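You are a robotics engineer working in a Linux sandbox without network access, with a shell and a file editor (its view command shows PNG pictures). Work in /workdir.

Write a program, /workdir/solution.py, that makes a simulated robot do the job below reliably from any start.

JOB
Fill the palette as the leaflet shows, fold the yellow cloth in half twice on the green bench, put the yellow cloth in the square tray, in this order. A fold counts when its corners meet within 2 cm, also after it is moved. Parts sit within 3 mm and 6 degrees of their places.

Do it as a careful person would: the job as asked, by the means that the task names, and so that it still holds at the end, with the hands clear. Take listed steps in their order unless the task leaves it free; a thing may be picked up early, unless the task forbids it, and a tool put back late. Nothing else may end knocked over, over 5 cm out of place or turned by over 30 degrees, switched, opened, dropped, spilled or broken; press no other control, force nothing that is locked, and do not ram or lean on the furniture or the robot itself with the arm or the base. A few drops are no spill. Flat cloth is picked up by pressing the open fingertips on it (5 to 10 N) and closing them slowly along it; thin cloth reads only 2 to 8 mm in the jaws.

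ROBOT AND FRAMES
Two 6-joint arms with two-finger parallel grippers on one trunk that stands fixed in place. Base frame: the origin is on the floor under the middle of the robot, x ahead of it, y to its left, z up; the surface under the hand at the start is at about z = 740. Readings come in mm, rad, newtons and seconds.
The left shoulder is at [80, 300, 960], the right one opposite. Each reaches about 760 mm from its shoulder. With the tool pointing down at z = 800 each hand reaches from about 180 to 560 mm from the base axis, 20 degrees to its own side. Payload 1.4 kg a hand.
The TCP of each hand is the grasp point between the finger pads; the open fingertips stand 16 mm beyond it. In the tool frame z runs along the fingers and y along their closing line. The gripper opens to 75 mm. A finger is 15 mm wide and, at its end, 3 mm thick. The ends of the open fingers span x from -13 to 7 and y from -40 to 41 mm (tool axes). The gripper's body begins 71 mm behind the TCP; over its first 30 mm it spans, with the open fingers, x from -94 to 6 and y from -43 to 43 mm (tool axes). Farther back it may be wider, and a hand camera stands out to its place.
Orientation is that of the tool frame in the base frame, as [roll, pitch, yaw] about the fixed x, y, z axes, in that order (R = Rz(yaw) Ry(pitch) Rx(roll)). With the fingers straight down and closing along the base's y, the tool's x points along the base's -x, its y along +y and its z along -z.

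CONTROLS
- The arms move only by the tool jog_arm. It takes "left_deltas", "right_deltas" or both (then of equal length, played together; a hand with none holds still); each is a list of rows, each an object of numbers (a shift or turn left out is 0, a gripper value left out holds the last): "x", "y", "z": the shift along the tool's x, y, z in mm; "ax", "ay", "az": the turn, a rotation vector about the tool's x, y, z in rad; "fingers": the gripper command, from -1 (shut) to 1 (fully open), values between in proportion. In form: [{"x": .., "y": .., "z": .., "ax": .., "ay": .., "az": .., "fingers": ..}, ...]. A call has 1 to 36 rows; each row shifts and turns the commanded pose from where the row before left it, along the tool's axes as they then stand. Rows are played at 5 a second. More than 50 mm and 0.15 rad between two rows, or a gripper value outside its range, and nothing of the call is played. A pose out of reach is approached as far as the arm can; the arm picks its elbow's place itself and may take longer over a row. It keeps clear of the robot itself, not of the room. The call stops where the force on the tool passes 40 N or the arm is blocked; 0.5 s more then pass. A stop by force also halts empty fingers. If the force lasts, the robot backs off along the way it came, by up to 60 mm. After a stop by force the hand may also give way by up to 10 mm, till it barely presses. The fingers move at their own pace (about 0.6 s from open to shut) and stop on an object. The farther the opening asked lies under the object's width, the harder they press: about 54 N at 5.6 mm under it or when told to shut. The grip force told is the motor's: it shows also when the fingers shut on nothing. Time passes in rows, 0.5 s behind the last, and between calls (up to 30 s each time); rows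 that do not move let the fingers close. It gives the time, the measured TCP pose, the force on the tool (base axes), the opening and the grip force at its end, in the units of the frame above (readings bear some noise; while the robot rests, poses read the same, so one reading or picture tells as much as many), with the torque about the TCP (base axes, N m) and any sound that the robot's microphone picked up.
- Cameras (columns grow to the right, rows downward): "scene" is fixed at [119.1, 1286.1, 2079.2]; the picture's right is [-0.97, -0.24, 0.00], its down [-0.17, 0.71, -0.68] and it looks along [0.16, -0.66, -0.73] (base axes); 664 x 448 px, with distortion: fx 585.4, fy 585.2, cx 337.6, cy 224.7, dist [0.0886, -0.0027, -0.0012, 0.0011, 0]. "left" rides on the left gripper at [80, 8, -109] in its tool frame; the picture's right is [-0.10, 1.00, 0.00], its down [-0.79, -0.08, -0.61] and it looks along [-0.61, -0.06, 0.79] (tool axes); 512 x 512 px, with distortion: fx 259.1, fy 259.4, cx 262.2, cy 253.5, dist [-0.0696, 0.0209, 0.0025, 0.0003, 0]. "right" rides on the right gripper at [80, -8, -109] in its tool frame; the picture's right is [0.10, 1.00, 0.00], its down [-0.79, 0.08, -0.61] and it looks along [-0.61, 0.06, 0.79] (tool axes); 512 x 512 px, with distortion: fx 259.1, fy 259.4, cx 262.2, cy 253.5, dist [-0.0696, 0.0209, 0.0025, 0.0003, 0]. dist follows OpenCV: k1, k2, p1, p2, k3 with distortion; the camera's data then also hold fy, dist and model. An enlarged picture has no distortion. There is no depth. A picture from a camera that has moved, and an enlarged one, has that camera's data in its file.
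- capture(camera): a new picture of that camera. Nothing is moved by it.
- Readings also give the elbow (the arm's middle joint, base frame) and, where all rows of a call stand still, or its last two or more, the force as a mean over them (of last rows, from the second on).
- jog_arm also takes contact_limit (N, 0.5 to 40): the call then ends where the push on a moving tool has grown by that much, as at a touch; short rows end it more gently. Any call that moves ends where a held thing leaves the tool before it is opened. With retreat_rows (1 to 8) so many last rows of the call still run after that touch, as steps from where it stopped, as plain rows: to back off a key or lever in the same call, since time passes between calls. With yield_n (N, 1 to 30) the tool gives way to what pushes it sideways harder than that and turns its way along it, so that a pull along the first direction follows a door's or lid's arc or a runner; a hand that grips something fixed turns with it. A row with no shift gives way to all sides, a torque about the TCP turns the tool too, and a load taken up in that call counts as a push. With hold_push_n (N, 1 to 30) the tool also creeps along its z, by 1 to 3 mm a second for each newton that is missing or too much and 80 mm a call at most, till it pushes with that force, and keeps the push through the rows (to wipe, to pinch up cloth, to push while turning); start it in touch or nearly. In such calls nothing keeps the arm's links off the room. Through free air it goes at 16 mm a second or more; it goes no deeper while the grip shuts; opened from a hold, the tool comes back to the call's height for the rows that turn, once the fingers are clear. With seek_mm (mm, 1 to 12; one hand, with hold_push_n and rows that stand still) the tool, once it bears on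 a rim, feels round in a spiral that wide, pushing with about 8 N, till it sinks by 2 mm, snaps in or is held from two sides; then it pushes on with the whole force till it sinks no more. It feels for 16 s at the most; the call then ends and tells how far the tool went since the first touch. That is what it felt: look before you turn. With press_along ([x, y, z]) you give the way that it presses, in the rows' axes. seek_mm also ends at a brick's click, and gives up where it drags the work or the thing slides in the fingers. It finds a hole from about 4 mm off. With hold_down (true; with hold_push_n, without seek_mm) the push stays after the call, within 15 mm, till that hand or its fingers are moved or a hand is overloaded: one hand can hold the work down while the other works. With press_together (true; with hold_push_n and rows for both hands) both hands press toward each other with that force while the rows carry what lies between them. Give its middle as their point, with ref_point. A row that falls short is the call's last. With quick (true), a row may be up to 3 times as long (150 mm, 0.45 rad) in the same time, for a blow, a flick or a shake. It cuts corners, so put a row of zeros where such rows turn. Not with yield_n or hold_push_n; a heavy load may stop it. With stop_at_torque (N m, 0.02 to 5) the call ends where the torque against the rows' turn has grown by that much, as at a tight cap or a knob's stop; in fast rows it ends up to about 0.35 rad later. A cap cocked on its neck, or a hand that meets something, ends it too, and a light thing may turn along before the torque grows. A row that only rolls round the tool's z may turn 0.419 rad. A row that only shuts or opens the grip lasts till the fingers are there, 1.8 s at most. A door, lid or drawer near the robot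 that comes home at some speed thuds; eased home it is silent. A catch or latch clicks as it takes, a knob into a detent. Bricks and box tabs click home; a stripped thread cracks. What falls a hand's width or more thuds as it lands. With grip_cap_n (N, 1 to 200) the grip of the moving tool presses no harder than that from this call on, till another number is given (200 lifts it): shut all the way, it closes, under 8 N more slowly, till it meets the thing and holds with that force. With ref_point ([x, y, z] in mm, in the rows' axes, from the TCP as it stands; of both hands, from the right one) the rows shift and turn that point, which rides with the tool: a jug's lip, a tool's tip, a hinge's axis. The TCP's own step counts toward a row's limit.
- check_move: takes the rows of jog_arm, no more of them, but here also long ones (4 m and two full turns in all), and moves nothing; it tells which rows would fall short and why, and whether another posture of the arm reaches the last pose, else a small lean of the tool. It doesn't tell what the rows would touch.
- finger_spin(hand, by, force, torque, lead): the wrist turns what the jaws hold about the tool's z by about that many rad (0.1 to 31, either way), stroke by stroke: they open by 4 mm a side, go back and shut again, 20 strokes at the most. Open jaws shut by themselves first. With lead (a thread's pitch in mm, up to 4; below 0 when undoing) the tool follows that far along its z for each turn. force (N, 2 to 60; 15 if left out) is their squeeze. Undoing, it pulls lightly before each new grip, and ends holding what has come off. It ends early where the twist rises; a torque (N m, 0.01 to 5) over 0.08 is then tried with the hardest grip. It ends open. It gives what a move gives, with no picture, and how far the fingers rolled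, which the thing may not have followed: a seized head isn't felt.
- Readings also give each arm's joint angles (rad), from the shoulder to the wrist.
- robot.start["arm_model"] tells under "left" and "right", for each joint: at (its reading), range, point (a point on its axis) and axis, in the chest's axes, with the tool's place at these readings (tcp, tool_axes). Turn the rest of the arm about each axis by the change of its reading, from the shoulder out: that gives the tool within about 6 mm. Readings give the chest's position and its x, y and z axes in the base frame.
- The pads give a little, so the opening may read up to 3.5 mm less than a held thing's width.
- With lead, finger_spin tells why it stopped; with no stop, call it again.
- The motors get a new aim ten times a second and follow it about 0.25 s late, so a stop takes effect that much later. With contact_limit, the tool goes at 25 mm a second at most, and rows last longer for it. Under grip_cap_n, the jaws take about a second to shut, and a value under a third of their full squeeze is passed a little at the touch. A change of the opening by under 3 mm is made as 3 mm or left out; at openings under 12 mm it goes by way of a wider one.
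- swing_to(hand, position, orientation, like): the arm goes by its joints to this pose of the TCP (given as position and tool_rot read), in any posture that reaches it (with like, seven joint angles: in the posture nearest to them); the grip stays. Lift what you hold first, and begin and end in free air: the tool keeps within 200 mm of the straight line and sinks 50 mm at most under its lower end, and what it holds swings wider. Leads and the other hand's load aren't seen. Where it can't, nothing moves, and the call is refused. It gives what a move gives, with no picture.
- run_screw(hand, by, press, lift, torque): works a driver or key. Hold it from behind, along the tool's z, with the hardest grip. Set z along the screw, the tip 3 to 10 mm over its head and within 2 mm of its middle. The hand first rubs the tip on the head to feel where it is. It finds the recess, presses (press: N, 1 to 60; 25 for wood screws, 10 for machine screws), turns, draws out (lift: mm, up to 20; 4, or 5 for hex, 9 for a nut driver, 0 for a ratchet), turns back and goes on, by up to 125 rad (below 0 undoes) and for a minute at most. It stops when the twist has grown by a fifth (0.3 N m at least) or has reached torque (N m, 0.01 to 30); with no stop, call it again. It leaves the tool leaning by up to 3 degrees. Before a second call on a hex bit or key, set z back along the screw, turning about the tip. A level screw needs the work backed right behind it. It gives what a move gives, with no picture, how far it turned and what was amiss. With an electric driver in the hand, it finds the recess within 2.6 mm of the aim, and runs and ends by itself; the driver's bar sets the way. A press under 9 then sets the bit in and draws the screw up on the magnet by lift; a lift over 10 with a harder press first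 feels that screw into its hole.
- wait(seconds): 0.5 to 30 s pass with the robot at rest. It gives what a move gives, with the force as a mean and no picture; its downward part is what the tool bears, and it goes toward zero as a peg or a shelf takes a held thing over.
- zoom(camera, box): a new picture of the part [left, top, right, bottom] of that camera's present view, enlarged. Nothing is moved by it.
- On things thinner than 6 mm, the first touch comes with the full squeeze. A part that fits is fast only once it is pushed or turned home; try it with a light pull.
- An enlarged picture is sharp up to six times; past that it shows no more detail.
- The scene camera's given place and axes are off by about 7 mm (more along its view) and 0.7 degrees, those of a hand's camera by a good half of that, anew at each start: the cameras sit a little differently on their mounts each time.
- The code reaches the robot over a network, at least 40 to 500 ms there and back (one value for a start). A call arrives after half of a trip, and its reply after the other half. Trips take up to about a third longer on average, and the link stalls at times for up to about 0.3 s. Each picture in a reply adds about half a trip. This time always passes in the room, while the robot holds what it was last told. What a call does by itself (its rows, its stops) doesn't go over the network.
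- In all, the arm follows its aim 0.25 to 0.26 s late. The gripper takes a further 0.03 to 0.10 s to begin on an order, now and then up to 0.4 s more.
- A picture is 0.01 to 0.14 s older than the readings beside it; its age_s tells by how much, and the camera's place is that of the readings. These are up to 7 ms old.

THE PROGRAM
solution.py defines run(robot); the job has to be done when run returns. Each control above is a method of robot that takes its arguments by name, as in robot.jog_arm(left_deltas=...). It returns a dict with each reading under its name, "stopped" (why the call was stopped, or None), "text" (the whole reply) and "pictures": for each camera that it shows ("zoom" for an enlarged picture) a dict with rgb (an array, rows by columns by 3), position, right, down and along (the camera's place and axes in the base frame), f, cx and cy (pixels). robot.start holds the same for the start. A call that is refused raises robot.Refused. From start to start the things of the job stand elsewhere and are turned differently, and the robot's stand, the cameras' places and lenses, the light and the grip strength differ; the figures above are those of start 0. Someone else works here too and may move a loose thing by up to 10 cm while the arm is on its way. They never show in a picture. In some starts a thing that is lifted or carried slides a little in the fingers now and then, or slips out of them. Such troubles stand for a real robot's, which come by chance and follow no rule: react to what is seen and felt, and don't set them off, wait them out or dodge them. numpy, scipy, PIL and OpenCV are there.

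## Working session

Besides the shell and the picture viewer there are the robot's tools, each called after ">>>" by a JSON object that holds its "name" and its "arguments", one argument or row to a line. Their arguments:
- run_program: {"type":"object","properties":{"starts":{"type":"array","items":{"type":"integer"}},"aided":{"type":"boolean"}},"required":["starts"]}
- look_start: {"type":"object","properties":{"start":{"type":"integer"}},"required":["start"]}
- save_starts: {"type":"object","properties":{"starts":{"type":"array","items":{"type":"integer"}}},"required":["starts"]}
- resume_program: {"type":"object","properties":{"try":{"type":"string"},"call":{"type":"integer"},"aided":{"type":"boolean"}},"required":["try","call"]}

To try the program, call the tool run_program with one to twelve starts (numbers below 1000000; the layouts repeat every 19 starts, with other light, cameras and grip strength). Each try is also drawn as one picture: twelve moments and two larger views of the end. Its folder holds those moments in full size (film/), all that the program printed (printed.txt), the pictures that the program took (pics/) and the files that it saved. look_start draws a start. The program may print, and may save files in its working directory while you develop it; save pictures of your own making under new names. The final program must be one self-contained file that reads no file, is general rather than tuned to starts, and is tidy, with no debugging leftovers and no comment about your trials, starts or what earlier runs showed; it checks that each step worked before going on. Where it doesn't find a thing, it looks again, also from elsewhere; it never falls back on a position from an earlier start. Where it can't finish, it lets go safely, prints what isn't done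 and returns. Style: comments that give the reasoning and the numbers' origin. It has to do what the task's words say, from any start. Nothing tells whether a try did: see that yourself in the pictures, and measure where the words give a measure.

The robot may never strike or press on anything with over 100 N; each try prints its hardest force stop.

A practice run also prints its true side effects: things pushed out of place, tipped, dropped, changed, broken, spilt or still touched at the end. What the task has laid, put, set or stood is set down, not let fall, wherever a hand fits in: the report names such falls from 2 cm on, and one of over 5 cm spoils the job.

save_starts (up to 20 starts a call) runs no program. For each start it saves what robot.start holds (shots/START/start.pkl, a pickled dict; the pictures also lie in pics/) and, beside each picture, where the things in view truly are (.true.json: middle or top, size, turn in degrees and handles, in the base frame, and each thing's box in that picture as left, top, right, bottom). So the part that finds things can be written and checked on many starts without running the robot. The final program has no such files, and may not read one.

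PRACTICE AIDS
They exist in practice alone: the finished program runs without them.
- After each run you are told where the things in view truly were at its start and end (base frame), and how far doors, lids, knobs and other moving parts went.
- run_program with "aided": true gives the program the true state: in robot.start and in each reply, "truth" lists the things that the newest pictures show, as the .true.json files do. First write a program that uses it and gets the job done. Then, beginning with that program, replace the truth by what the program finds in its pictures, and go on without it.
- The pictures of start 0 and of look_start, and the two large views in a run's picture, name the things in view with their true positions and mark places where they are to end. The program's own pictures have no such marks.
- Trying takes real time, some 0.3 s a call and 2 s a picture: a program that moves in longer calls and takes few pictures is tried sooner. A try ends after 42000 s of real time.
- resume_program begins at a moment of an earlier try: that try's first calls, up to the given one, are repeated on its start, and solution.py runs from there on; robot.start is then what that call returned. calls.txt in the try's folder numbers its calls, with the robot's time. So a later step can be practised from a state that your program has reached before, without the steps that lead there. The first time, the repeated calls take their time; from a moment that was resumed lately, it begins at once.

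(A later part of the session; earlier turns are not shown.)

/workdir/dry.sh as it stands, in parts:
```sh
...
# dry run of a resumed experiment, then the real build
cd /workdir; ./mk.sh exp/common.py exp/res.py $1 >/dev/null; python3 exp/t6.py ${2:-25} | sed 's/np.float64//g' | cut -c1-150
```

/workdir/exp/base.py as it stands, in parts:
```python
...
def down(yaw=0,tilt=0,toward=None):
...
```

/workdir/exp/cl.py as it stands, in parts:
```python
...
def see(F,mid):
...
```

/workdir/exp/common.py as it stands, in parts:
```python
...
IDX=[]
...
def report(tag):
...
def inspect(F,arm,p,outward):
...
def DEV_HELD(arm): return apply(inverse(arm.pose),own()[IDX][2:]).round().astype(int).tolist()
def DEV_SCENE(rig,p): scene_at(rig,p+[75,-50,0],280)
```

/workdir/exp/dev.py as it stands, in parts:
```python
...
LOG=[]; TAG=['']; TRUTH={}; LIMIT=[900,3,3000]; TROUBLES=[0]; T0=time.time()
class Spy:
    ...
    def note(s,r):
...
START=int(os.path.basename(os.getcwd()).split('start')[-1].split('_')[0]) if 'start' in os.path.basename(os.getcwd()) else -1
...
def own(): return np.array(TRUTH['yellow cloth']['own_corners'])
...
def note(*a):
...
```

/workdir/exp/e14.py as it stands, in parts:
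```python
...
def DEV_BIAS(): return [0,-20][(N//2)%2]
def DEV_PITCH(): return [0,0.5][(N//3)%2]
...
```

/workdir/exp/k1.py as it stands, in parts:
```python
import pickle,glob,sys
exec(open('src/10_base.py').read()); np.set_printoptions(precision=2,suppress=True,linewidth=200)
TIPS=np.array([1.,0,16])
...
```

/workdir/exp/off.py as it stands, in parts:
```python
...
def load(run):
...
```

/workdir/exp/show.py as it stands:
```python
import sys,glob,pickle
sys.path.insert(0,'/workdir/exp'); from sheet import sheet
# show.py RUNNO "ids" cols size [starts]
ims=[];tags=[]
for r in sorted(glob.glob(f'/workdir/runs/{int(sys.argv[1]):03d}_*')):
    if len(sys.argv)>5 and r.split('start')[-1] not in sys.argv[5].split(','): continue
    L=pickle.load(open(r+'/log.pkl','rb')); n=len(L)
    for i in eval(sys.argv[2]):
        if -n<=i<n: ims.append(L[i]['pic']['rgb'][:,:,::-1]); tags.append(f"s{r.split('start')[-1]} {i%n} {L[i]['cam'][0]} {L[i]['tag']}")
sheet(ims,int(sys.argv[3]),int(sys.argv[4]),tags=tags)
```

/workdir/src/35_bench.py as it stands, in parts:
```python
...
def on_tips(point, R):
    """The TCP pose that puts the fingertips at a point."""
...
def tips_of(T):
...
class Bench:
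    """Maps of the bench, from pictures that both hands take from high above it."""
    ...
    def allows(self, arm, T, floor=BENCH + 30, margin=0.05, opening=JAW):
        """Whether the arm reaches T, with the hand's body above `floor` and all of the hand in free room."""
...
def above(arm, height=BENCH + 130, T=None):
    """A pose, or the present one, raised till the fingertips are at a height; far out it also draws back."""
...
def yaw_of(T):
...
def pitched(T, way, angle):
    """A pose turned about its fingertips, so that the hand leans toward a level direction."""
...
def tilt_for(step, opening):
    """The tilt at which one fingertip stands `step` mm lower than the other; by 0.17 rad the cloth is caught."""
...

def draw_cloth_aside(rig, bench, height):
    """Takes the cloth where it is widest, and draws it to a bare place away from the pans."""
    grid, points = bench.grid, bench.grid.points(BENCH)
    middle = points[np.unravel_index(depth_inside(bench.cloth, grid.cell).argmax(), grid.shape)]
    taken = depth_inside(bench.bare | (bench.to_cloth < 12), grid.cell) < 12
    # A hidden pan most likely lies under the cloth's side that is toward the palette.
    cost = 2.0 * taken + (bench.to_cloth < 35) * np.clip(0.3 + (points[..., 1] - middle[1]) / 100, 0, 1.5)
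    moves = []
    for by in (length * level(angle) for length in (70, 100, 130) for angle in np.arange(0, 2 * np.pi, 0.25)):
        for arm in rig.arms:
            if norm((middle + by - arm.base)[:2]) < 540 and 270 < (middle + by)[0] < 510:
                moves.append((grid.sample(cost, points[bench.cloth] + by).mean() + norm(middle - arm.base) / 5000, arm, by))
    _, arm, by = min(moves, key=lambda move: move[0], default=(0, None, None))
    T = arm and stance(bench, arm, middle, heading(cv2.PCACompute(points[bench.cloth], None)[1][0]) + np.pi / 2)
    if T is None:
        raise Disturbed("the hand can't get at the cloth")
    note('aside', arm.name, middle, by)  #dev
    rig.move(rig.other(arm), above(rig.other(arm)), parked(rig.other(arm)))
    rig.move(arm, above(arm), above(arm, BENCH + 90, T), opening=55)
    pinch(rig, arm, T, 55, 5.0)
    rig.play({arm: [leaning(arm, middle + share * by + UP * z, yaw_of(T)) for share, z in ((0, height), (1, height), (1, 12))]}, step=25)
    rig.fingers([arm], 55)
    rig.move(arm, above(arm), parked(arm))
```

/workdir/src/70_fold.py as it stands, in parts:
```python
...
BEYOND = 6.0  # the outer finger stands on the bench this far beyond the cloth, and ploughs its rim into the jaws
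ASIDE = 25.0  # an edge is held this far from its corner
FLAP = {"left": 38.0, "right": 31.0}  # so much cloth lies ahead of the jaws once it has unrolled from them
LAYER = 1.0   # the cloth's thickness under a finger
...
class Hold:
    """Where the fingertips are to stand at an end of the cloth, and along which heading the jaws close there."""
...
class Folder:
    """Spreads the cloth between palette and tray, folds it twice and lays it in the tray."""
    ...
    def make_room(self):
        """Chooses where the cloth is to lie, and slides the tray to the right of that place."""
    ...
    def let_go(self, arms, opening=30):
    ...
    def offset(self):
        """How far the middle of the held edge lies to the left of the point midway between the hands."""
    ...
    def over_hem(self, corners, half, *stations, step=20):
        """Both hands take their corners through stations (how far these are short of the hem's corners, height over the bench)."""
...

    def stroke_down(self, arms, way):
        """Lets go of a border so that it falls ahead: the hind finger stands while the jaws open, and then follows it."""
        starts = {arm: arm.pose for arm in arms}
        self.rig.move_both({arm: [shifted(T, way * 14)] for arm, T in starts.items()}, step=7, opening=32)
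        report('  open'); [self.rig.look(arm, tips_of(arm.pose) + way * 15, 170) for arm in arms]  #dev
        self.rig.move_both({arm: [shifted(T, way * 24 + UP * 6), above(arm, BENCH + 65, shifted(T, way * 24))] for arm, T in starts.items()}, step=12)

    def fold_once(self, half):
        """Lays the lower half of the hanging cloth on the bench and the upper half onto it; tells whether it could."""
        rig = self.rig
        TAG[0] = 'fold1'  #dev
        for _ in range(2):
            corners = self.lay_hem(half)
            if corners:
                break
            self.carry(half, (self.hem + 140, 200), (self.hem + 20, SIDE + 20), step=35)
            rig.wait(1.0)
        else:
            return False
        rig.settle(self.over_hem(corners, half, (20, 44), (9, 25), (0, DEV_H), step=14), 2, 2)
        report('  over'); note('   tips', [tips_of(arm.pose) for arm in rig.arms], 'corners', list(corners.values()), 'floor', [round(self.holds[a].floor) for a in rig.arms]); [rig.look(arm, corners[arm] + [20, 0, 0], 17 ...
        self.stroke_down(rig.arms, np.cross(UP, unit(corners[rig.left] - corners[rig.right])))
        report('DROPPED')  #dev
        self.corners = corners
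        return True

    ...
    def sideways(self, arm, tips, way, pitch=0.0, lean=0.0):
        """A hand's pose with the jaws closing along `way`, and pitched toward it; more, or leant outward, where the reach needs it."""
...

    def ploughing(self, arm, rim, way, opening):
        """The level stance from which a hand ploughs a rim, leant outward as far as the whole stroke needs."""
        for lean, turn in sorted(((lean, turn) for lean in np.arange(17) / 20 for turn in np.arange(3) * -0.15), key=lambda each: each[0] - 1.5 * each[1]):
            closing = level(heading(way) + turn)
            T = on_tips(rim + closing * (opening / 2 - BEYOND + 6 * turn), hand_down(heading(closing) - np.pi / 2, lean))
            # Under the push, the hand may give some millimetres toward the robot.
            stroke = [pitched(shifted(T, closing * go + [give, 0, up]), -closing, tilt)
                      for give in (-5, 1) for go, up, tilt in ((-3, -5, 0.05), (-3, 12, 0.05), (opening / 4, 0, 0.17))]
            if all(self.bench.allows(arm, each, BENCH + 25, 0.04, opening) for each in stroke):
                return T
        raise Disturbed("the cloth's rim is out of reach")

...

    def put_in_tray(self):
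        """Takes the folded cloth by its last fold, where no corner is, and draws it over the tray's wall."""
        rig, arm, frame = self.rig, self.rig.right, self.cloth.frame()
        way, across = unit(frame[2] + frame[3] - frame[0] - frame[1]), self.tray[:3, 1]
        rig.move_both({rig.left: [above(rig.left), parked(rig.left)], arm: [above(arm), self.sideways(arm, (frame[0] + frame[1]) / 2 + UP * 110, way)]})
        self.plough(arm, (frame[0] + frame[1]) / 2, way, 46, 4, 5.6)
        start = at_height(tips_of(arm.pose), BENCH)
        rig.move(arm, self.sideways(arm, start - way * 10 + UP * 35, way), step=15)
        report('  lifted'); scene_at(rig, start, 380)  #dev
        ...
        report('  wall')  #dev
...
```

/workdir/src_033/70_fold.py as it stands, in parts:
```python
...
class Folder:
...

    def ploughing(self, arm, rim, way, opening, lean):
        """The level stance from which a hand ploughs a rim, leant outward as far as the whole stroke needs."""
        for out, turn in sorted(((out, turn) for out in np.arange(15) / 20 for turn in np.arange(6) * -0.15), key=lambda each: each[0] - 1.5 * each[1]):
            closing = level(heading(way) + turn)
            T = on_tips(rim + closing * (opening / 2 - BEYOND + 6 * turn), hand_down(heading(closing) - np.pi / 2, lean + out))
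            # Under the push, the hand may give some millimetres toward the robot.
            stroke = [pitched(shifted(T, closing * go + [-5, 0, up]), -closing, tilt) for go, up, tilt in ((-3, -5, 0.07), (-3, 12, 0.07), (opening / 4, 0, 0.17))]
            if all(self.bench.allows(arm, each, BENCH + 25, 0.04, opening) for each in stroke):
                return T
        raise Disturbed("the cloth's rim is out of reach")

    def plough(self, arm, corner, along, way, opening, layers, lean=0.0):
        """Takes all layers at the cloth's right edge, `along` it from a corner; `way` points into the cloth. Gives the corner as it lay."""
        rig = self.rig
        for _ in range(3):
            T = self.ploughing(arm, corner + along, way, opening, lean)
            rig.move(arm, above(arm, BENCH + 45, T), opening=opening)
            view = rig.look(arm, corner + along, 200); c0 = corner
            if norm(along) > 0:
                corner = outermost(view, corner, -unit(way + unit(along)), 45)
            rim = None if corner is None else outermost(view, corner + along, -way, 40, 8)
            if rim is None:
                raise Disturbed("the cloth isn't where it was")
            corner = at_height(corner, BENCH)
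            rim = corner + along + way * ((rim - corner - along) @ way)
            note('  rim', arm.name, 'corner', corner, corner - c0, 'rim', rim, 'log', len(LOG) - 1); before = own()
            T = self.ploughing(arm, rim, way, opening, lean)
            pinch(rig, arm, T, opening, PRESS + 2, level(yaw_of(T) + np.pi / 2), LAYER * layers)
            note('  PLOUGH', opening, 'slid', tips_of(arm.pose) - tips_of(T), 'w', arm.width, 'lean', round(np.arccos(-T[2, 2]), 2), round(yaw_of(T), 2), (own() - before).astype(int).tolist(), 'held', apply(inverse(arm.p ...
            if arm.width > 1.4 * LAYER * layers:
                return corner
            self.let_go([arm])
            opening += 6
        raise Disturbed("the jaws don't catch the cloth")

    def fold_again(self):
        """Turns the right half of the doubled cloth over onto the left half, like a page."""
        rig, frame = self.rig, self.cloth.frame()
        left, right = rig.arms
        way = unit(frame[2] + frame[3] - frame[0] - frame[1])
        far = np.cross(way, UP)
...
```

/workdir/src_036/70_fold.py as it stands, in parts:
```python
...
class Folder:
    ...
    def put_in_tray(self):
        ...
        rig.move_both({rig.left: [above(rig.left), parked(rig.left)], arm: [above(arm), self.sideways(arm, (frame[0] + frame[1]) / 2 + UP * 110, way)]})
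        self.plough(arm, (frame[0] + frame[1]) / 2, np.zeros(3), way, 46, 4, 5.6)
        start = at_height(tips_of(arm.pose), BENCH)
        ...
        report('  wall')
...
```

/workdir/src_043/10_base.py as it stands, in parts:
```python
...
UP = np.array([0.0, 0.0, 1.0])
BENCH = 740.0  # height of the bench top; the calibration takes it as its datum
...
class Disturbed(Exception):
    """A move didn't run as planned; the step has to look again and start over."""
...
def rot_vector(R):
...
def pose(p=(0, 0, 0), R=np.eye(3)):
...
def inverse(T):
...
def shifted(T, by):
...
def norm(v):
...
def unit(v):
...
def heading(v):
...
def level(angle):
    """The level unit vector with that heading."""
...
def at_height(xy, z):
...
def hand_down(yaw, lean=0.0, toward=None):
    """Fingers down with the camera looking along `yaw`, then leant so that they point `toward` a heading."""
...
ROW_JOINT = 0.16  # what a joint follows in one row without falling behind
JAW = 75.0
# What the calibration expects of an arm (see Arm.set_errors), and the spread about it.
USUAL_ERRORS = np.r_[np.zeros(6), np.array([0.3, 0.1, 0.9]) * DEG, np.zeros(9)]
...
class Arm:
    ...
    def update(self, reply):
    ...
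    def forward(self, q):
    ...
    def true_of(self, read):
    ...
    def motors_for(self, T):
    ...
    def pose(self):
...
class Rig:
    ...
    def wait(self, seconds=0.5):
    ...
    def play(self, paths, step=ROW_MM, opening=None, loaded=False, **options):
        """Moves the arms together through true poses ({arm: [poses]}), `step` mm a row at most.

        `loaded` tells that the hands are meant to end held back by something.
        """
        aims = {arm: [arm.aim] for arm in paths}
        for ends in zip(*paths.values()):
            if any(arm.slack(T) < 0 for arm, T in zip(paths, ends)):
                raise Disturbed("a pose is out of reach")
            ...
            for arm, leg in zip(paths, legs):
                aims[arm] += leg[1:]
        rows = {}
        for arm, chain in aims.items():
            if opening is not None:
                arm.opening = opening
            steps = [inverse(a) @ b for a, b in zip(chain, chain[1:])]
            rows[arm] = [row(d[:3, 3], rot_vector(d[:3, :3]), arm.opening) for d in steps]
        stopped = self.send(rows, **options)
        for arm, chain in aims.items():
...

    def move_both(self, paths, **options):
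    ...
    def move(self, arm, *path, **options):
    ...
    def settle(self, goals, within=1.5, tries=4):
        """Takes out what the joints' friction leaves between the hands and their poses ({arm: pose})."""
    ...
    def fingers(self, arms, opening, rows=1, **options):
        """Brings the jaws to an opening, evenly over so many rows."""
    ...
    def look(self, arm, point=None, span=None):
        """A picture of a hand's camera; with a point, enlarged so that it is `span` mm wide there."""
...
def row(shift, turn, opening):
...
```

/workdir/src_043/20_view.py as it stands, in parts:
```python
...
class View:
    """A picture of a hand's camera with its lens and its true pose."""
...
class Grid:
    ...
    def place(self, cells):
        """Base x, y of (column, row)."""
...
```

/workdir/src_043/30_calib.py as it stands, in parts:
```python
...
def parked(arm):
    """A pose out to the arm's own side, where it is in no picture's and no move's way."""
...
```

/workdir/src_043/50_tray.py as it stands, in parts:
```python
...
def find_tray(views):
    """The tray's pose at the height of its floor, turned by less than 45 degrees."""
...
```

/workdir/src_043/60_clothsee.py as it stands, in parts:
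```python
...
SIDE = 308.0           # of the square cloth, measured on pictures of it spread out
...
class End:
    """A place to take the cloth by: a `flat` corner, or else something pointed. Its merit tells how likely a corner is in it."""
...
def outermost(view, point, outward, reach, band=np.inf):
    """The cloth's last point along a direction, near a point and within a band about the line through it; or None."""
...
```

```bash
cd /workdir; cp -r src src_044; python3 - <<'E'
import re
p='src/10_base.py'; s=open(p).read()
s=s.replace('''        `loaded` tells that the hands are meant to end held back by something.
        """
        aims = {arm: [arm.aim] for arm in paths}
        for ends in zip(*paths.values()):
''','''        `opening` holds for the whole move, or is a list with one for each pose. `loaded` tells
        that the hands are meant to end held back by something.
        """
        aims, openings = {arm: [arm.aim] for arm in paths}, []
        for index, ends in enumerate(zip(*paths.values())):
''')
s=s.replace('''                aims[arm] += leg[1:]
        rows = {}
        for arm, chain in aims.items():
            if opening is not None:
                arm.opening = opening
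            steps = [inverse(a) @ b for a, b in zip(chain, chain[1:])]
            rows[arm] = [row(d[:3, 3], rot_vector(d[:3, :3]), arm.opening) for d in steps]
''','''                aims[arm] += leg[1:]
            openings += [opening[index] if np.ndim(opening) else opening] * count
        rows = {arm: [] for arm in aims}
        for arm, chain in aims.items():
            for a, b, width in zip(chain, chain[1:], openings):
                arm.opening, d = arm.opening if width is None else width, inverse(a) @ b
                rows[arm].append(row(d[:3, 3], rot_vector(d[:3, :3]), arm.opening))
''')
s=s.replace('''JAW = 75.0
''','''STIFFNESS = np.array([80, 80, 80, 10, 10, 10.0])  # N m/rad, from the torque that is read for a joint's lag
JAW = 75.0
''')
open(p,'w').write(s)

p='src/35_bench.py'; s=open(p).read()
s=s.replace('''def draw_cloth_aside(''','''def levers(arm, T):
    """How far (mm) the fingertips go for a rad of each joint."""
    q = arm.motors_for(T)
    return np.array([tips_of(arm.forward(q + turn)) - tips_of(arm.forward(q)) for turn in np.eye(6) * 1e-4]) / 1e-4


def bearing(arm, T, force):
    """The pose to command, so that the soft joints hold the hand at T while its fingertips bear on something with a force."""
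    return arm.true_of(arm.forward(arm.motors_for(T) + levers(arm, T) @ force / 1000 / STIFFNESS))


def shove(rig, arm, T, opening, step):
    """Takes all layers at a rim: the inner finger stands just over them, while the outer one shoves them in along the bench.

    T is the level stance, with the tool's y toward the inner finger, which is kept `step` mm higher than
    the outer one. Gives the fingertips' height as read on the bench.
    """
    way = level(heading(T[:3, 1]))

    def stand(width, floor):
        tilt = tilt_for(step, width)
        tips = at_height(tips_of(T) + way * (opening - width) / 2, floor + tilt * (width / 2 + 3))
        return pitched(on_tips(tips, T[:3, :3]), -way, tilt)

    rig.move(arm, stand(opening, BENCH + 14), step=20, opening=opening)
    rig.settle({arm: stand(opening, BENCH + 14)}, 1.5, 3)
    force = -UP * DEV_N
    rig.play({arm: [stand(opening, BENCH + 4), bearing(arm, stand(opening, BENCH), force)]}, step=6, loaded=True)
    floor = BENCH + (tips_of(arm.pose) - tips_of(stand(opening, BENCH)))[2]
    # The wrist gives 3 to 6 mm to a newton, so the finger's friction has to be commanded along with its way.
    force = force + way * DEV_N * DEV_MU
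    for widths in np.array_split(np.linspace(opening, 0, int(opening / 4) + 1), 3):  # the jaws mangle steps under 3 mm
        rig.play({arm: [bearing(arm, stand(max(width, 4), floor), force) for width in widths]}, opening=widths, loaded=True)
        goal = stand(arm.width, floor)
        give = levers(arm, goal)[:, :2].T / STIFFNESS @ levers(arm, goal)[:, :2] / 1000
        force[:2] += np.clip(0.7 * np.linalg.solve(give, (tips_of(goal) - tips_of(arm.pose))[:2]), -1.5, 1.5)
        note('    shove w', arm.width, 'off', tips_of(arm.pose) - tips_of(goal), 'tilt %.3f %.3f' % (arm.pose[2, 1], goal[2, 1]), 'force', force, arm.force); DEV_LOOK(rig, arm)  #dev
    rig.fingers([arm], 0, 2)
    rig.play({arm: [shifted(arm.pose, UP * 8)]}, step=10)
    return floor


def draw_cloth_aside(''')
open(p,'w').write(s)

p='src/70_fold.py'; s=open(p).read()
a=s.index('    def ploughing('); b=s.index('    def put_in_tray(')
new='''    def ploughing(self, arm, rim, way, opening, lean):
        """The level stance from which a hand ploughs a rim, leant outward as far as the whole stroke needs."""
        for out, turn in sorted(((out, turn) for out in np.arange(17) / 20 for turn in np.arange(3) * -0.15), key=lambda each: each[0] - 1.5 * each[1]):
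            closing = level(heading(way) + turn)
            T = on_tips(rim + closing * (opening / 2 - BEYOND + 6 * turn), hand_down(heading(closing) - np.pi / 2, lean + out))
            stroke = [pitched(shifted(T, closing * go + UP * up), -closing, tilt) for go, up, tilt in ((-3, -10, 0.1), (-3, 18, 0.1), (opening / 3, 0, 0.2))]
            if all(self.bench.allows(arm, each, BENCH + 15, 0.04, opening) for each in stroke):
                return T
        raise Disturbed("the cloth's rim is out of reach")

    def plough(self, arm, corner, along, way, opening, layers, least, lean=0.0):
        """Takes all layers at the cloth's right edge, `along` it from a corner, till the jaws read `least`; `way` points into the cloth.

        Gives the corner's place from the fingertips, as it lay before, and their height as read on the bench.
        """
        rig = self.rig
        for _ in range(3):
            rig.move(arm, above(arm, BENCH + 45, self.ploughing(arm, corner + along, way, opening, lean)), opening=opening)
            view = rig.look(arm, corner + along, 200)
            if norm(along) > 0:
                corner = outermost(view, corner, -unit(way + unit(along)), 45)
            rim = None if corner is None else outermost(view, corner + along, -way, 40, 8)
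            if rim is None:
                raise Disturbed("the cloth isn't where it was")
            corner = at_height(corner, BENCH)
            rim = corner + along + way * ((rim - corner - along) @ way)
            note('  rim', arm.name, 'corner', corner, 'rim', rim, 'log', len(LOG) - 1); before = own()  #dev
            T = self.ploughing(arm, rim, way, opening, lean)
            floor = shove(rig, arm, T, opening, LAYER * layers + DEV_BIAS)
            note('  PLOUGH', opening, 'w', arm.width, 'floor', round(floor), 'lean', round(np.arccos(-T[2, 2]), 2), round(yaw_of(T), 2), (own() - before)[IDX].astype(int).tolist(), 'held', DEV_HELD(arm))  #dev
            if arm.width > least:
                return at_height(corner - tips_of(arm.pose), 0), floor
            self.let_go([arm])
            opening += 4
        raise Disturbed("the jaws don't catch the cloth")

    def fold_again(self):
        """Turns the right half of the doubled cloth over onto the left half, like a page."""
        rig, frame = self.rig, self.cloth.frame()
        left, right = rig.arms
        way = unit(frame[2] + frame[3] - frame[0] - frame[1])
        far = np.cross(way, UP)
        rig.move_both({left: [above(left), self.sideways(left, frame[0] + way * 60 + far * 30 + UP * 110, way)],
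                       right: [above(right), self.sideways(right, frame[1] - way * 130 + UP * 110, way, 0, -0.3)]}, opening=40)
        corner, _ = self.plough(left, frame[0], far * DEV_ALONG, way, DEV_BITE, 2, DEV_LEAST)
        starts = {left: at_height(tips_of(left.pose), BENCH)}
        # Pitched to the left, this hand makes room for the other one.
        rig.move(left, self.sideways(left, starts[left] + way * 10 + UP * 26, way, 0.92), step=15)
        report('  lifted'); note('   held', DEV_HELD(left))  #dev
        self.plough(right, frame[1], -far * 24, way, 36, 2, 1.5, -0.3)
        starts[right] = at_height(tips_of(right.pose), BENCH)
        rig.move(right, self.sideways(right, starts[right] + UP * 26, way, -0.3, -0.3), step=15)
        report('  lifted')  #dev
        lower = frame[3]

        def over(short, up):
            """The hands' poses `short` of where the cloth in their jaws would end on the lower corners."""
            poses = {}
            for arm, start in starts.items():
                end = at_height(lower, BENCH) - way * DEV_FLAP2 + far * ((start - starts[left] - corner) @ far)
                share = 1 - short / (SIDE - 60)
                turns = (0.95, 0.0) if arm is left else (-0.4, 0.35 * share - 0.25)
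                poses[arm] = self.sideways(arm, start + share * (end - start) + UP * up, way, *turns)
            return poses

        def go(*stations, step=22):
            rig.move_both({arm: [over(*station)[arm] for station in stations] for arm in rig.arms}, step=step)
            if min(left.width, right.width) < 1:
                raise Disturbed("the cloth slipped out of a hand")

        # The fold rolls only one way, so the page stays some 12 mm slack till the lower corners have been seen.
        go((215, 62))
        report('  up'); rig.look(left, starts[left] + corner, 220)  #dev
        go((170, 95), (120, 105), (75, 100), (48, 80), (36, 60))
        seen = outermost(rig.look(left, lower, 220), lower + UP * 3, unit(way - far), 50)
        report('  close'); note('   lower', lower, 'seen', seen, 'log', len(LOG) - 1, 'corner', corner, 'held', DEV_HELD(left))  #dev
        lower = lower if seen is None else seen
        go((10, 40), (0, DEV_H2), step=12)
        rig.settle(over(0, DEV_H2), 2.5, 1)
        report('  over'); note('   tips', [tips_of(arm.pose) for arm in rig.arms]); rig.look(left, lower, 200); DEV_SCENE(rig, lower)  #dev
        rig.fingers([right], 24, 2)
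        rig.move(right, shifted(right.pose, UP * 8 - right.pose[:3, 2] * 40), step=12)
        report('  right off')  #dev
        # The left hand draws back along its fingers, which unrolls the loop that it held.
        rig.move(left, shifted(left.pose, -left.pose[:3, 1] * 12), opening=30)
        report('  open'); rig.look(left, lower, 200)  #dev
        rig.move(left, shifted(left.pose, way * 45 + UP * 10), step=10)
        report('  free')  #dev
        rig.move_both({arm: [above(arm, BENCH + 100, shifted(arm.pose, way * arm.side * 30))] for arm in starts})
        return lower

'''
s=s[:a]+new+s[b:]
s=s.replace("self.plough(arm, (frame[0] + frame[1]) / 2, way, 46, 4, 5.6)","self.plough(arm, (frame[0] + frame[1]) / 2, np.zeros(3), way, 46, 4, 5.6)")
a=s.index('    def stroke_down('); b=s.index('    def fold_once(')
s=s[:a]+'''    def let_unroll(self, poses, way):
        """Lets go of borders with the fingers pointing ahead, so that their loops open before their rims touch down."""
        rig = self.rig
        poses = {arm: pitched(T, -way, DEV_PITCH[arm.name]) for arm, T in poses.items()}
        rig.move_both({arm: [T] for arm, T in poses.items()}, step=12)
        rig.settle(poses, 2, 2)
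        report('  over'); note('   tips', [tips_of(arm.pose) for arm in rig.arms], 'floor', [round(self.holds[a].floor) for a in rig.arms]); [rig.look(arm, tips_of(arm.pose), 150) for arm in rig.arms]  #dev
        # The hind finger stands while the jaws open.
        poses = {arm: shifted(T, T[:3, 1] * np.sign(T[:3, 1] @ way) * 18) for arm, T in poses.items()}
        rig.move_both({arm: [T] for arm, T in poses.items()}, step=18, opening=40)
        report('  open'); [rig.look(arm, tips_of(arm.pose), 150) for arm in rig.arms]  #dev
        rig.move_both({arm: [shifted(T, -T[:3, 2] * 30), above(arm, BENCH + 65, shifted(T, -T[:3, 2] * 30))] for arm, T in poses.items()}, step=15)

'''+s[b:]
a=s.index('        rig.settle(self.over_hem(corners, half, (20, 44)'); b=s.index("        report('DROPPED')")
s=s[:a]+'''        self.let_unroll(self.over_hem(corners, half, (20, 44), (9, 25), (0, DEV_H), step=14), np.cross(UP, unit(corners[rig.left] - corners[rig.right])))
'''+s[b:]
s=s.replace('FLAP = {"left": 38.0, "right": 31.0}','FLAP = {"left": 34.0, "right": 30.0}')
open(p,'w').write(s)
E
cat > exp/res2.py <<'E'
def restore(rig,pal,run):
    "a Folder as it stood in an earlier run, with its second survey"
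    import re
    global survey; F=Folder(rig,pal); L=pickle.load(open(f'/workdir/runs/{run}_start{START}/log.pkl','rb')); txt=open(f'/workdir/runs/{run}_start{START}/notes.txt').read()
    def mk(l):
        a=getattr(rig,l['cam']); r,w=a.read,a.width; a.read=l['read']; a.width=l['width']; v=View(l['pic'],a); a.read,a.width=r,w; return v
    n=txt.count('room ['); sv=survey; B=Bench([mk(l) for l in L[6*n-6:6*n]],pal); survey=lambda *a:B; TRUTH.update({k:v for k,v in L[6*n-1]['truth'].items() if k not in TRUTH}); F.make_room(); survey=sv
    F.tray_home=find_tray([mk(l) for l in L[:6]]); F.L=L; F.mk=mk
    return F
def DEV_LOOK(rig,arm): rig.look(arm,tips_of(arm.pose),130)
E
cat > exp/e29.py <<'E'
DEV_H=8; DEV_PITCH=dict(left=0.6,right=0.4); DEV_N=4.0; DEV_MU=0.7; DEV_BIAS=1.5; DEV_ALONG=30; DEV_BITE=36; DEV_LEAST=1.5; DEV_FLAP2=28; DEV_H2=22
def main(rig,pal):
    LIMIT[:]=[520,3,time.time()-T0+1800]; F=restore(rig,pal,'044'); L,R=rig.arms; t0=time.time(); TAG[0]='fold1'
    for a,lean,floor,aside in ((L,0.0,742,26),(R,0.07,740,25)):
        h=F.holds[a]=Hold(End(np.zeros(3),level(0),1,True),0); h.lean,h.floor,h.aside=lean,floor,aside; a.opening=0
    F.line=F.place[1]-F.offset(); corners={L:np.array([271.8,165.5,740]),R:np.array([287.7,-146.8,740])}
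    if 'Fake' in str(type(rig.robot.r)):
        for a in rig.arms: rig.robot.r.T[a.name]=F.L[27]['poses'][a.name]
        rig.wait()
        for a in rig.arms: a.aim=a.read
        TRUTH.update(F.L[27]['truth']); rig.robot.r.poly=np.array([[286,-148,741],[444,-146,741],[433,175,741],[275,162,741]])
    else: rig.look(L,corners[L],200)
    C=own(); o=np.argsort(C[:,2]); h,t=sorted(o[:2],key=lambda i:-C[i,1]),sorted(o[2:],key=lambda i:-C[i,1]); IDX[:]=[h[0],t[0],t[1],h[1]]
    F.let_unroll(F.over_hem(corners,132,(20,44),(9,25),(0,DEV_H),step=14),np.cross(UP,unit(corners[L]-corners[R]))); report('DROPPED')
    TAG[0]='check1'; rig.move_both({a:[above(a,BENCH+80)] for a in rig.arms})
    for a in rig.arms: inspect(F,a,corners[a],level(np.pi-a.side*np.pi/4))
    mid=at_height([F.hem+80,F.place[1]],BENCH); c=see(F,mid); D=report('FOLD1'); print('fold1',np.round(D[:2]),rig.robot.calls)
    TAG[0]='fold2'; low=F.fold_again(); TAG[0]='stack'; print('fold2',np.round(report('FOLD2')),round(time.time()-t0))
    rig.move(R,above(R),parked(R)); inspect(F,L,low,level(0.75*np.pi)); DEV_SCENE(rig,low)
E
sed -i 's#exp/res.py#exp/res2.py#; s#{2:-25}#{2:-6}#' dry.sh; ./dry.sh exp/e29.py; cat /tmp/f/099_start6/notes.txt | cut -c1-160 | tail -30; ./mk.sh exp/common.py exp/res2.py exp/e29.py
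```

```text
  over                 {'gap': 93, 'wrist': 226, 'x': 266} [[307.0, 142.0, 750.0], [316.0, -121.0, 748.0]] [(0.39), (0.42)]
  open                 {'gap': 98, 'wrist': 238, 'x': 279} [[292.0, 142.0, 760.0], [300.0, -122.0, 755.0]] [(0.41), (0.45)]
DROPPED                {'wrist': 241, 'x': 277} [[308.0, 148.0, 805.0], [312.0, -125.0, 805.0]] [(0.26), (0.41)]
SEEN                   {'wrist': 237, 'x': 223, 'gap': 75} [[375.0, 180.0, 1000.0], [375.0, -120.0, 1000.0]] [(0.11), (0.13)]
FOLD1                  {} [[375.0, 180.0, 1000.0], [375.0, -120.0, 1000.0]] [(0.11), (0.13)]
fold1 [101. 112.] 34
  lifted               {'wrist': 253, 'x': 165, 'gap': 54} [[313.0, -107.0, 766.0], [449.0, -276.0, 850.0]] [(0.52), (0.12)]
  lifted               {'wrist': 247, 'x': 209, 'gap': 38} [[313.0, -107.0, 766.0], [420.0, -118.0, 766.0]] [(0.52), (0.22)]
  up                   {'gap': 45, 'wrist': 270, 'x': 209} [[312.0, -83.0, 802.0], [419.0, -83.0, 802.0]] [(0.56), (0.27)]
  close                {'gap': 37, 'wrist': 258, 'x': 203} [[306.0, 106.0, 800.0], [413.0, 109.0, 800.0]] [(0.61), (0.2)]
  over                 {'gap': 36, 'wrist': 255, 'x': 201} [[304.0, 144.0, 762.0], [412.0, 147.0, 762.0]] [(0.58), (0.17)]
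  right off            {'gap': 36, 'wrist': 254, 'x': 201} [[304.0, 144.0, 762.0], [408.0, 132.0, 807.0]] [(0.58), (0.19)]
  open                 {} [[305.0, 137.0, 772.0], [408.0, 132.0, 807.0]] [(0.59), (0.19)]
  free                 {'gap': 48, 'wrist': 279, 'x': 200} [[303.0, 182.0, 782.0], [408.0, 132.0, 807.0]] [(0.58), (0.19)]
FOLD2                  {'gap': 96, 'wrist': 324, 'x': 200} [[302.0, 212.0, 840.0], [409.0, 102.0, 840.0]] [(0.58), (0.23)]
fold2 [101. 112. 304. 312. 324. 327.] 2
DROPPED L1 [274, 163, 741] 2-1 [74, 7, 69] | L4 [286, -147, 741] 3-4 [73, 15, 83] d [101, 112] top 833.0 log 4
SEEN L1 [274, 163, 741] 2-1 [74, 7, 69] | L4 [286, -147, 741] 3-4 [73, 15, 83] d [101, 112] top 833.0 log 12
  area 0.53 True [322.3 160.2 322.3 160.2] call 34 log 12 t 31.200000000000006
     [275.6 163.2] h 1 doubt 0.2 true 2
     [ 286.7 -145.7] h 2 doubt 0.1 true 1
     [ 445.2 -144.6] h 1 doubt 0.1 true 87
     [434.3 177.1] h 2 doubt 0.5 true 87
FOLD1 L1 [274, 163, 741] 2-1 [74, 7, 69] | L4 [286, -147, 741] 3-4 [73, 15, 83] d [101, 112] top 833.0 log 12
  rim left corner [ 284.9 -151.2  740. ] rim [ 314.9 -150.2  740. ] log 12
    shove w 24.0 off [ -8.5  30.5 -17.5] tilt 0.237 0.129 force [ 0.5  1.3 -4. ] [0 0 0]
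    shove w 12.000000000000002 off [ -2.9  15.8 -15. ] tilt 0.223 0.169 force [ 0.7  0.  -4. ] [0 0 0]
    shove w 4 off [ -1.    4.9 -13.4] tilt 0.183 0.169 force [ 0.7 -0.4 -4. ] [0 0 0]
  PLOUGH 36 w 4 floor 725 lean 0.35 0.03 [[0, 0, 0], [0, 0, 0], [0, 0, 0], [0, 0, 0]] held [[-77, 3, -68], [19, -24, -17]]
  lifted L1 [274, 163, 741] 2-1 [74, 7, 69] | L4 [296, -147, 742] 3-4 [73, 15, 83] d [101, 112] top 833.0 log 16
   held [[-54, -63, 1], [19, -5, 62]]
  rim right corner [ 445.1 -145.8  740. ] rim [ 421.1 -146.6  740. ] log 16
    shove w 24.0 off [  3.8  11.6 -11.1] tilt 0.158 0.129 force [-0.3  1.3 -4. ] [0 0 0]
    shove w 12.000000000000002 off [  1.2   2.7 -11.8] tilt 0.170 0.169 force [-0.4  1.  -4. ] [0 0 0]
    shove w 4 off [  0.3   0.7 -12. ] tilt 0.164 0.169 force [-0.4  0.9 -4. ] [0 0 0]
  PLOUGH 36 w 4 floor 727 lean 0.3 0.03 [[0, 0, 0], [0, 0, 0], [0, 0, 0], [0, 0, 0]] held [[80, 5, -66], [128, -21, 31]]
  lifted L1 [274, 163, 741] 2-1 [74, 7, 69] | L4 [306, -147, 743] 3-4 [73, 15, 83] d [101, 112] top 833.0 log 20
  up L1 [274, 163, 741] 2-1 [74, 7, 69] | L4 [306, -147, 743] 3-4 [73, 15, 83] d [101, 112] top 833.0 log 20
  close L1 [274, 163, 741] 2-1 [74, 7, 69] | L4 [306, -147, 743] 3-4 [73, 15, 83] d [101, 112] top 833.0 log 22
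   lower [274.2 170.9 740. ] seen [274.2 170.9 743. ] log 21 corner [-28.1 -33.9   0. ] held [[-64, -161, 196], [9, -101, 255]]
  over L1 [274, 163, 741] 2-1 [74, 7, 69] | L4 [306, -147, 743] 3-4 [73, 15, 83] d [101, 112] top 833.0 log 22
   tips [array([304.4, 143.9, 762. ]), array([411.7, 147.5, 762. ])]
  right off L1 [274, 163, 741] 2-1 [74, 7, 69] | L4 [306, -147, 743] 3-4 [73, 15, 83] d [101, 112] top 833.0 log 23
  open L1 [274, 163, 741] 2-1 [74, 7, 69] | L4 [306, -147, 743] 3-4 [73, 15, 83] d [101, 112] top 833.0 log 23
  free L1 [274, 163, 741] 2-1 [74, 7, 69] | L4 [306, -147, 743] 3-4 [73, 15, 83] d [101, 112] top 833.0 log 24
FOLD2 L1 [274, 163, 741] 2-1 [74, 7, 69] | L4 [306, -147, 743] 3-4 [73, 15, 83] d [101, 112] top 833.0 log 24
names ok
```

>>> {"name": "resume_program", "arguments": {
  "try": "044_start6",
  "call": 126,
  "aided": true
}}

```text
start 6: the program ran to its end; ended at 314 s after 100 calls; force stops 0; side effects: quay tray was pushed out of place; picture: runs/046_start6/film.png
truly, at the start (base frame, mm): china palette middle [308.0, 319.0, 748.0], turned -83.0 degrees; yellow paint pan middle [583.0, 380.0, 749.0], turned 164.0 degrees; orange paint pan middle [419.0, 216.0, 749.0], turned -5.0 degrees; red paint pan middle [509.0, 373.0, 758.0], turned 118.0 degrees; purple paint pan middle [517.0, 426.0, 758.0], turned -71.0 degrees; blue paint pan middle [560.0, 216.0, 749.0], turned -49.0 degrees; green paint pan middle [430.0, 411.0, 758.0], turned 0.0 degrees; brown paint pan middle [503.0, 499.0, 758.0], turned 125.0 degrees; black paint pan middle [433.0, 314.0, 758.0], turned 170.0 degrees; yellow cloth middle [404.0, 81.0, 760.0], its own corners [[336.0, 107.0, 741.0], [390.0, 15.0, 741.0], [444.0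, -7.0, 741.0], [530.0, 174.0, 741.0]], 25% lying open; green bench top [600.0, 300.0, 740.0], turned -90.0 degrees; square tray top [339.0, -134.0, 745.0], turned -94.0 degrees; square tray middle [339.0, -134.0, 755.0], turned -94.0 degrees; pan board middle [465.0, 380.0, 744.0], turned -90.0 degrees
truly, at the end (base frame, mm): china palette middle [308.0, 319.0, 748.0], turned -83.0 degrees; yellow paint pan middle [583.0, 380.0, 749.0], turned 164.0 degrees; orange paint pan middle [419.0, 216.0, 749.0], turned -5.0 degrees; red paint pan middle [509.0, 373.0, 758.0], turned 118.0 degrees; purple paint pan middle [517.0, 426.0, 758.0], turned -71.0 degrees; blue paint pan middle [560.0, 216.0, 749.0], turned -49.0 degrees; green paint pan middle [430.0, 411.0, 758.0], turned 0.0 degrees; brown paint pan middle [503.0, 499.0, 758.0], turned 125.0 degrees; black paint pan middle [433.0, 314.0, 758.0], turned 170.0 degrees; yellow cloth middle [343.0, 105.0, 745.0], its own corners [[271.0, 169.0, 742.0], [262.0, 179.0, 744.0], [262.0, 145.0, 744.0], [271.0, 166.0, 741.0]], 27% lying open; green bench top [600.0, 300.0, 740.0], turned -90.0 degrees; square tray top [370.0, -311.0, 745.0], turned -90.0 degrees; pan board middle [465.0, 380.0, 744.0], turned -90.0 degrees; square tray middle [370.0, -311.0, 755.0], turned -90.0 degrees
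fold1 [ 8. 12.] 36
fold2 [ 3. 14. 16. 23. 26. 34.] 350
real 369 312.7
```

```bash
cd /workdir; cat runs/046_start6/notes.txt | cut -c1-190; python3 exp/show.py 046 "range(1,31)" 6 330
```

```text
room [439.  30. 740.] tray [ 367. -312.  745.] 0.0 goal [ 371. -312.  745.] true [370.0, -311.0, 755.0] end -396
  over L1 [274, 161, 741] 2-1 [30, 3, 4] | L4 [285, -149, 741] 3-4 [38, 9, 22] d [30, 45] top 768.0 log 1
   tips [array([306.4, 141.5, 751. ]), array([ 316.7, -121.5,  749.7])] floor [742, 740]
  open L1 [270, 165, 741] 2-1 [8, 1, 2] | L4 [284, -149, 741] 3-4 [10, 0, 6] d [8, 12] top 757.0 log 3
DROPPED L1 [271, 165, 741] 2-1 [7, 0, 3] | L4 [284, -148, 741] 3-4 [10, -1, 6] d [8, 12] top 757.0 log 5
SEEN L1 [271, 165, 741] 2-1 [7, 0, 3] | L4 [284, -148, 741] 3-4 [10, -1, 6] d [8, 12] top 757.0 log 13
  area 0.53 True [323.3 159.3 323.3 159.3] call 36 log 13 t 220.6
     [ 443.6 -143.3] h 0 doubt 0.1 true 150
     [428.4 179.4] h -5 doubt 0.2 true 151
     [272.5 167.2] h -9 doubt 0.9 true 3
     [ 285.3 -146.3] h 3 doubt 1.9 true 2
     [288.6 172.4] h 3 doubt 1.9 true 13
     [ 310.9 -162.1] h -0 doubt 2.9 true 21
     [ 443.1 -102.9] h -1 doubt 21.9 true 156
FOLD1 L1 [271, 165, 741] 2-1 [7, 0, 3] | L4 [284, -148, 741] 3-4 [10, -1, 6] d [8, 12] top 757.0 log 13
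  rim left corner [ 287.4 -148.2  740. ] rim [ 317.4 -148.6  740. ] log 13
    shove w 24.2 off [1.1 4.6 0.1] tilt 0.145 0.128 force [-0.3  2.4 -4. ] [-2.8  1.9  6.2]
    shove w 11.5 off [0.1 1.  0.2] tilt 0.174 0.169 force [-0.3  2.3 -4. ] [ 0.7 -3.5  5.1]
    shove w 2.7 off [-3.9  8.   1.8] tilt 0.209 0.169 force [ 0.1  1.7 -4. ] [ 0.  -2.7  5.4]
  PLOUGH 36 w 2.6 floor 747 lean 0.35 0.04 [[0, 0, 0], [0, 1, 0], [-8, 23, 20], [4, 26, 12]] held [[21, -11, -6], [24, -10, 8]]
  lifted L1 [271, 165, 741] 2-1 [7, 1, 3] | L4 [282, -114, 763] 3-4 [10, 23, 21] d [8, 33] top 784.0 log 17
   held [[21, -6, -5], [31, -3, 26]]
  rim right corner [ 418.4 -135.4  740. ] rim [ 394.4 -137.2  740. ] log 17
    shove w 23.8 off [ 4.6 -0.6 -0.8] tilt 0.119 0.129 force [-0.6  3.  -4. ] [ 2.  -2.5  2.8]
    shove w 12.5 off [ 3.4  3.5 -0.6] tilt 0.181 0.169 force [-0.9  2.5 -4. ] [-1.9 -3.2  3. ]
    shove w 2.7 off [0.4 5.8 0.5] tilt 0.190 0.169 force [-0.8  1.7 -4. ] [ 0.5 -0.6  3.4]
  PLOUGH 36 w 2.6 floor 738 lean 0.3 0.04 [[1, 1, 0], [1, 0, 0], [0, 0, 0], [0, 1, 0]] held [[106, 25, 11], [112, 0, 30]]
  lifted L1 [272, 166, 741] 2-1 [7, 0, 3] | L4 [281, -112, 763] 3-4 [10, 21, 21] d [8, 31] top 795.0 log 21
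  up L1 [272, 166, 741] 2-1 [7, 0, 3] | L4 [279, -84, 792] 3-4 [10, 18, 24] d [8, 32] top 833.0 log 21
  close L1 [272, 166, 741] 2 [7, 1, 3] 3 [5, -45, 77] 4 [-5, -64, 50] max 89 top 836.0 log 23
   lower [272.6 170.8 740. ] seen [274.  168.9 743. ] log 22 corner [-24.7 -36.2   0. ] held [[25, -7, -4], [36, 4, 27]]
  over L1 [271, 166, 741] 2 [1, 3, 2] 3 [9, -15, 42] 4 [-2, -38, 15] max 45 top 795.0 log 23
   tips [array([301.8, 141.8, 762.3]), array([381.8, 144.7, 763.1])]
  right off L1 [271, 166, 741] 2 [0, 3, 2] 3 [10, -16, 42] 4 [-1, -39, 16] max 46 top 783.0 log 25
  open L1 [271, 165, 741] 2 [1, 3, 1] 3 [2, 1, 29] 4 [-4, -30, 10] max 37 top 782.0 log 25
  free L1 [271, 166, 741] 2 [0, 3, 1] 3 [-9, 13, 3] 4 [-9, -21, 3] max 34 top 768.0 log 26
FOLD2 L1 [271, 166, 741] 2 [0, 3, 1] 3 [-9, 13, 3] 4 [-9, -21, 3] max 34 top 768.0 log 26
```

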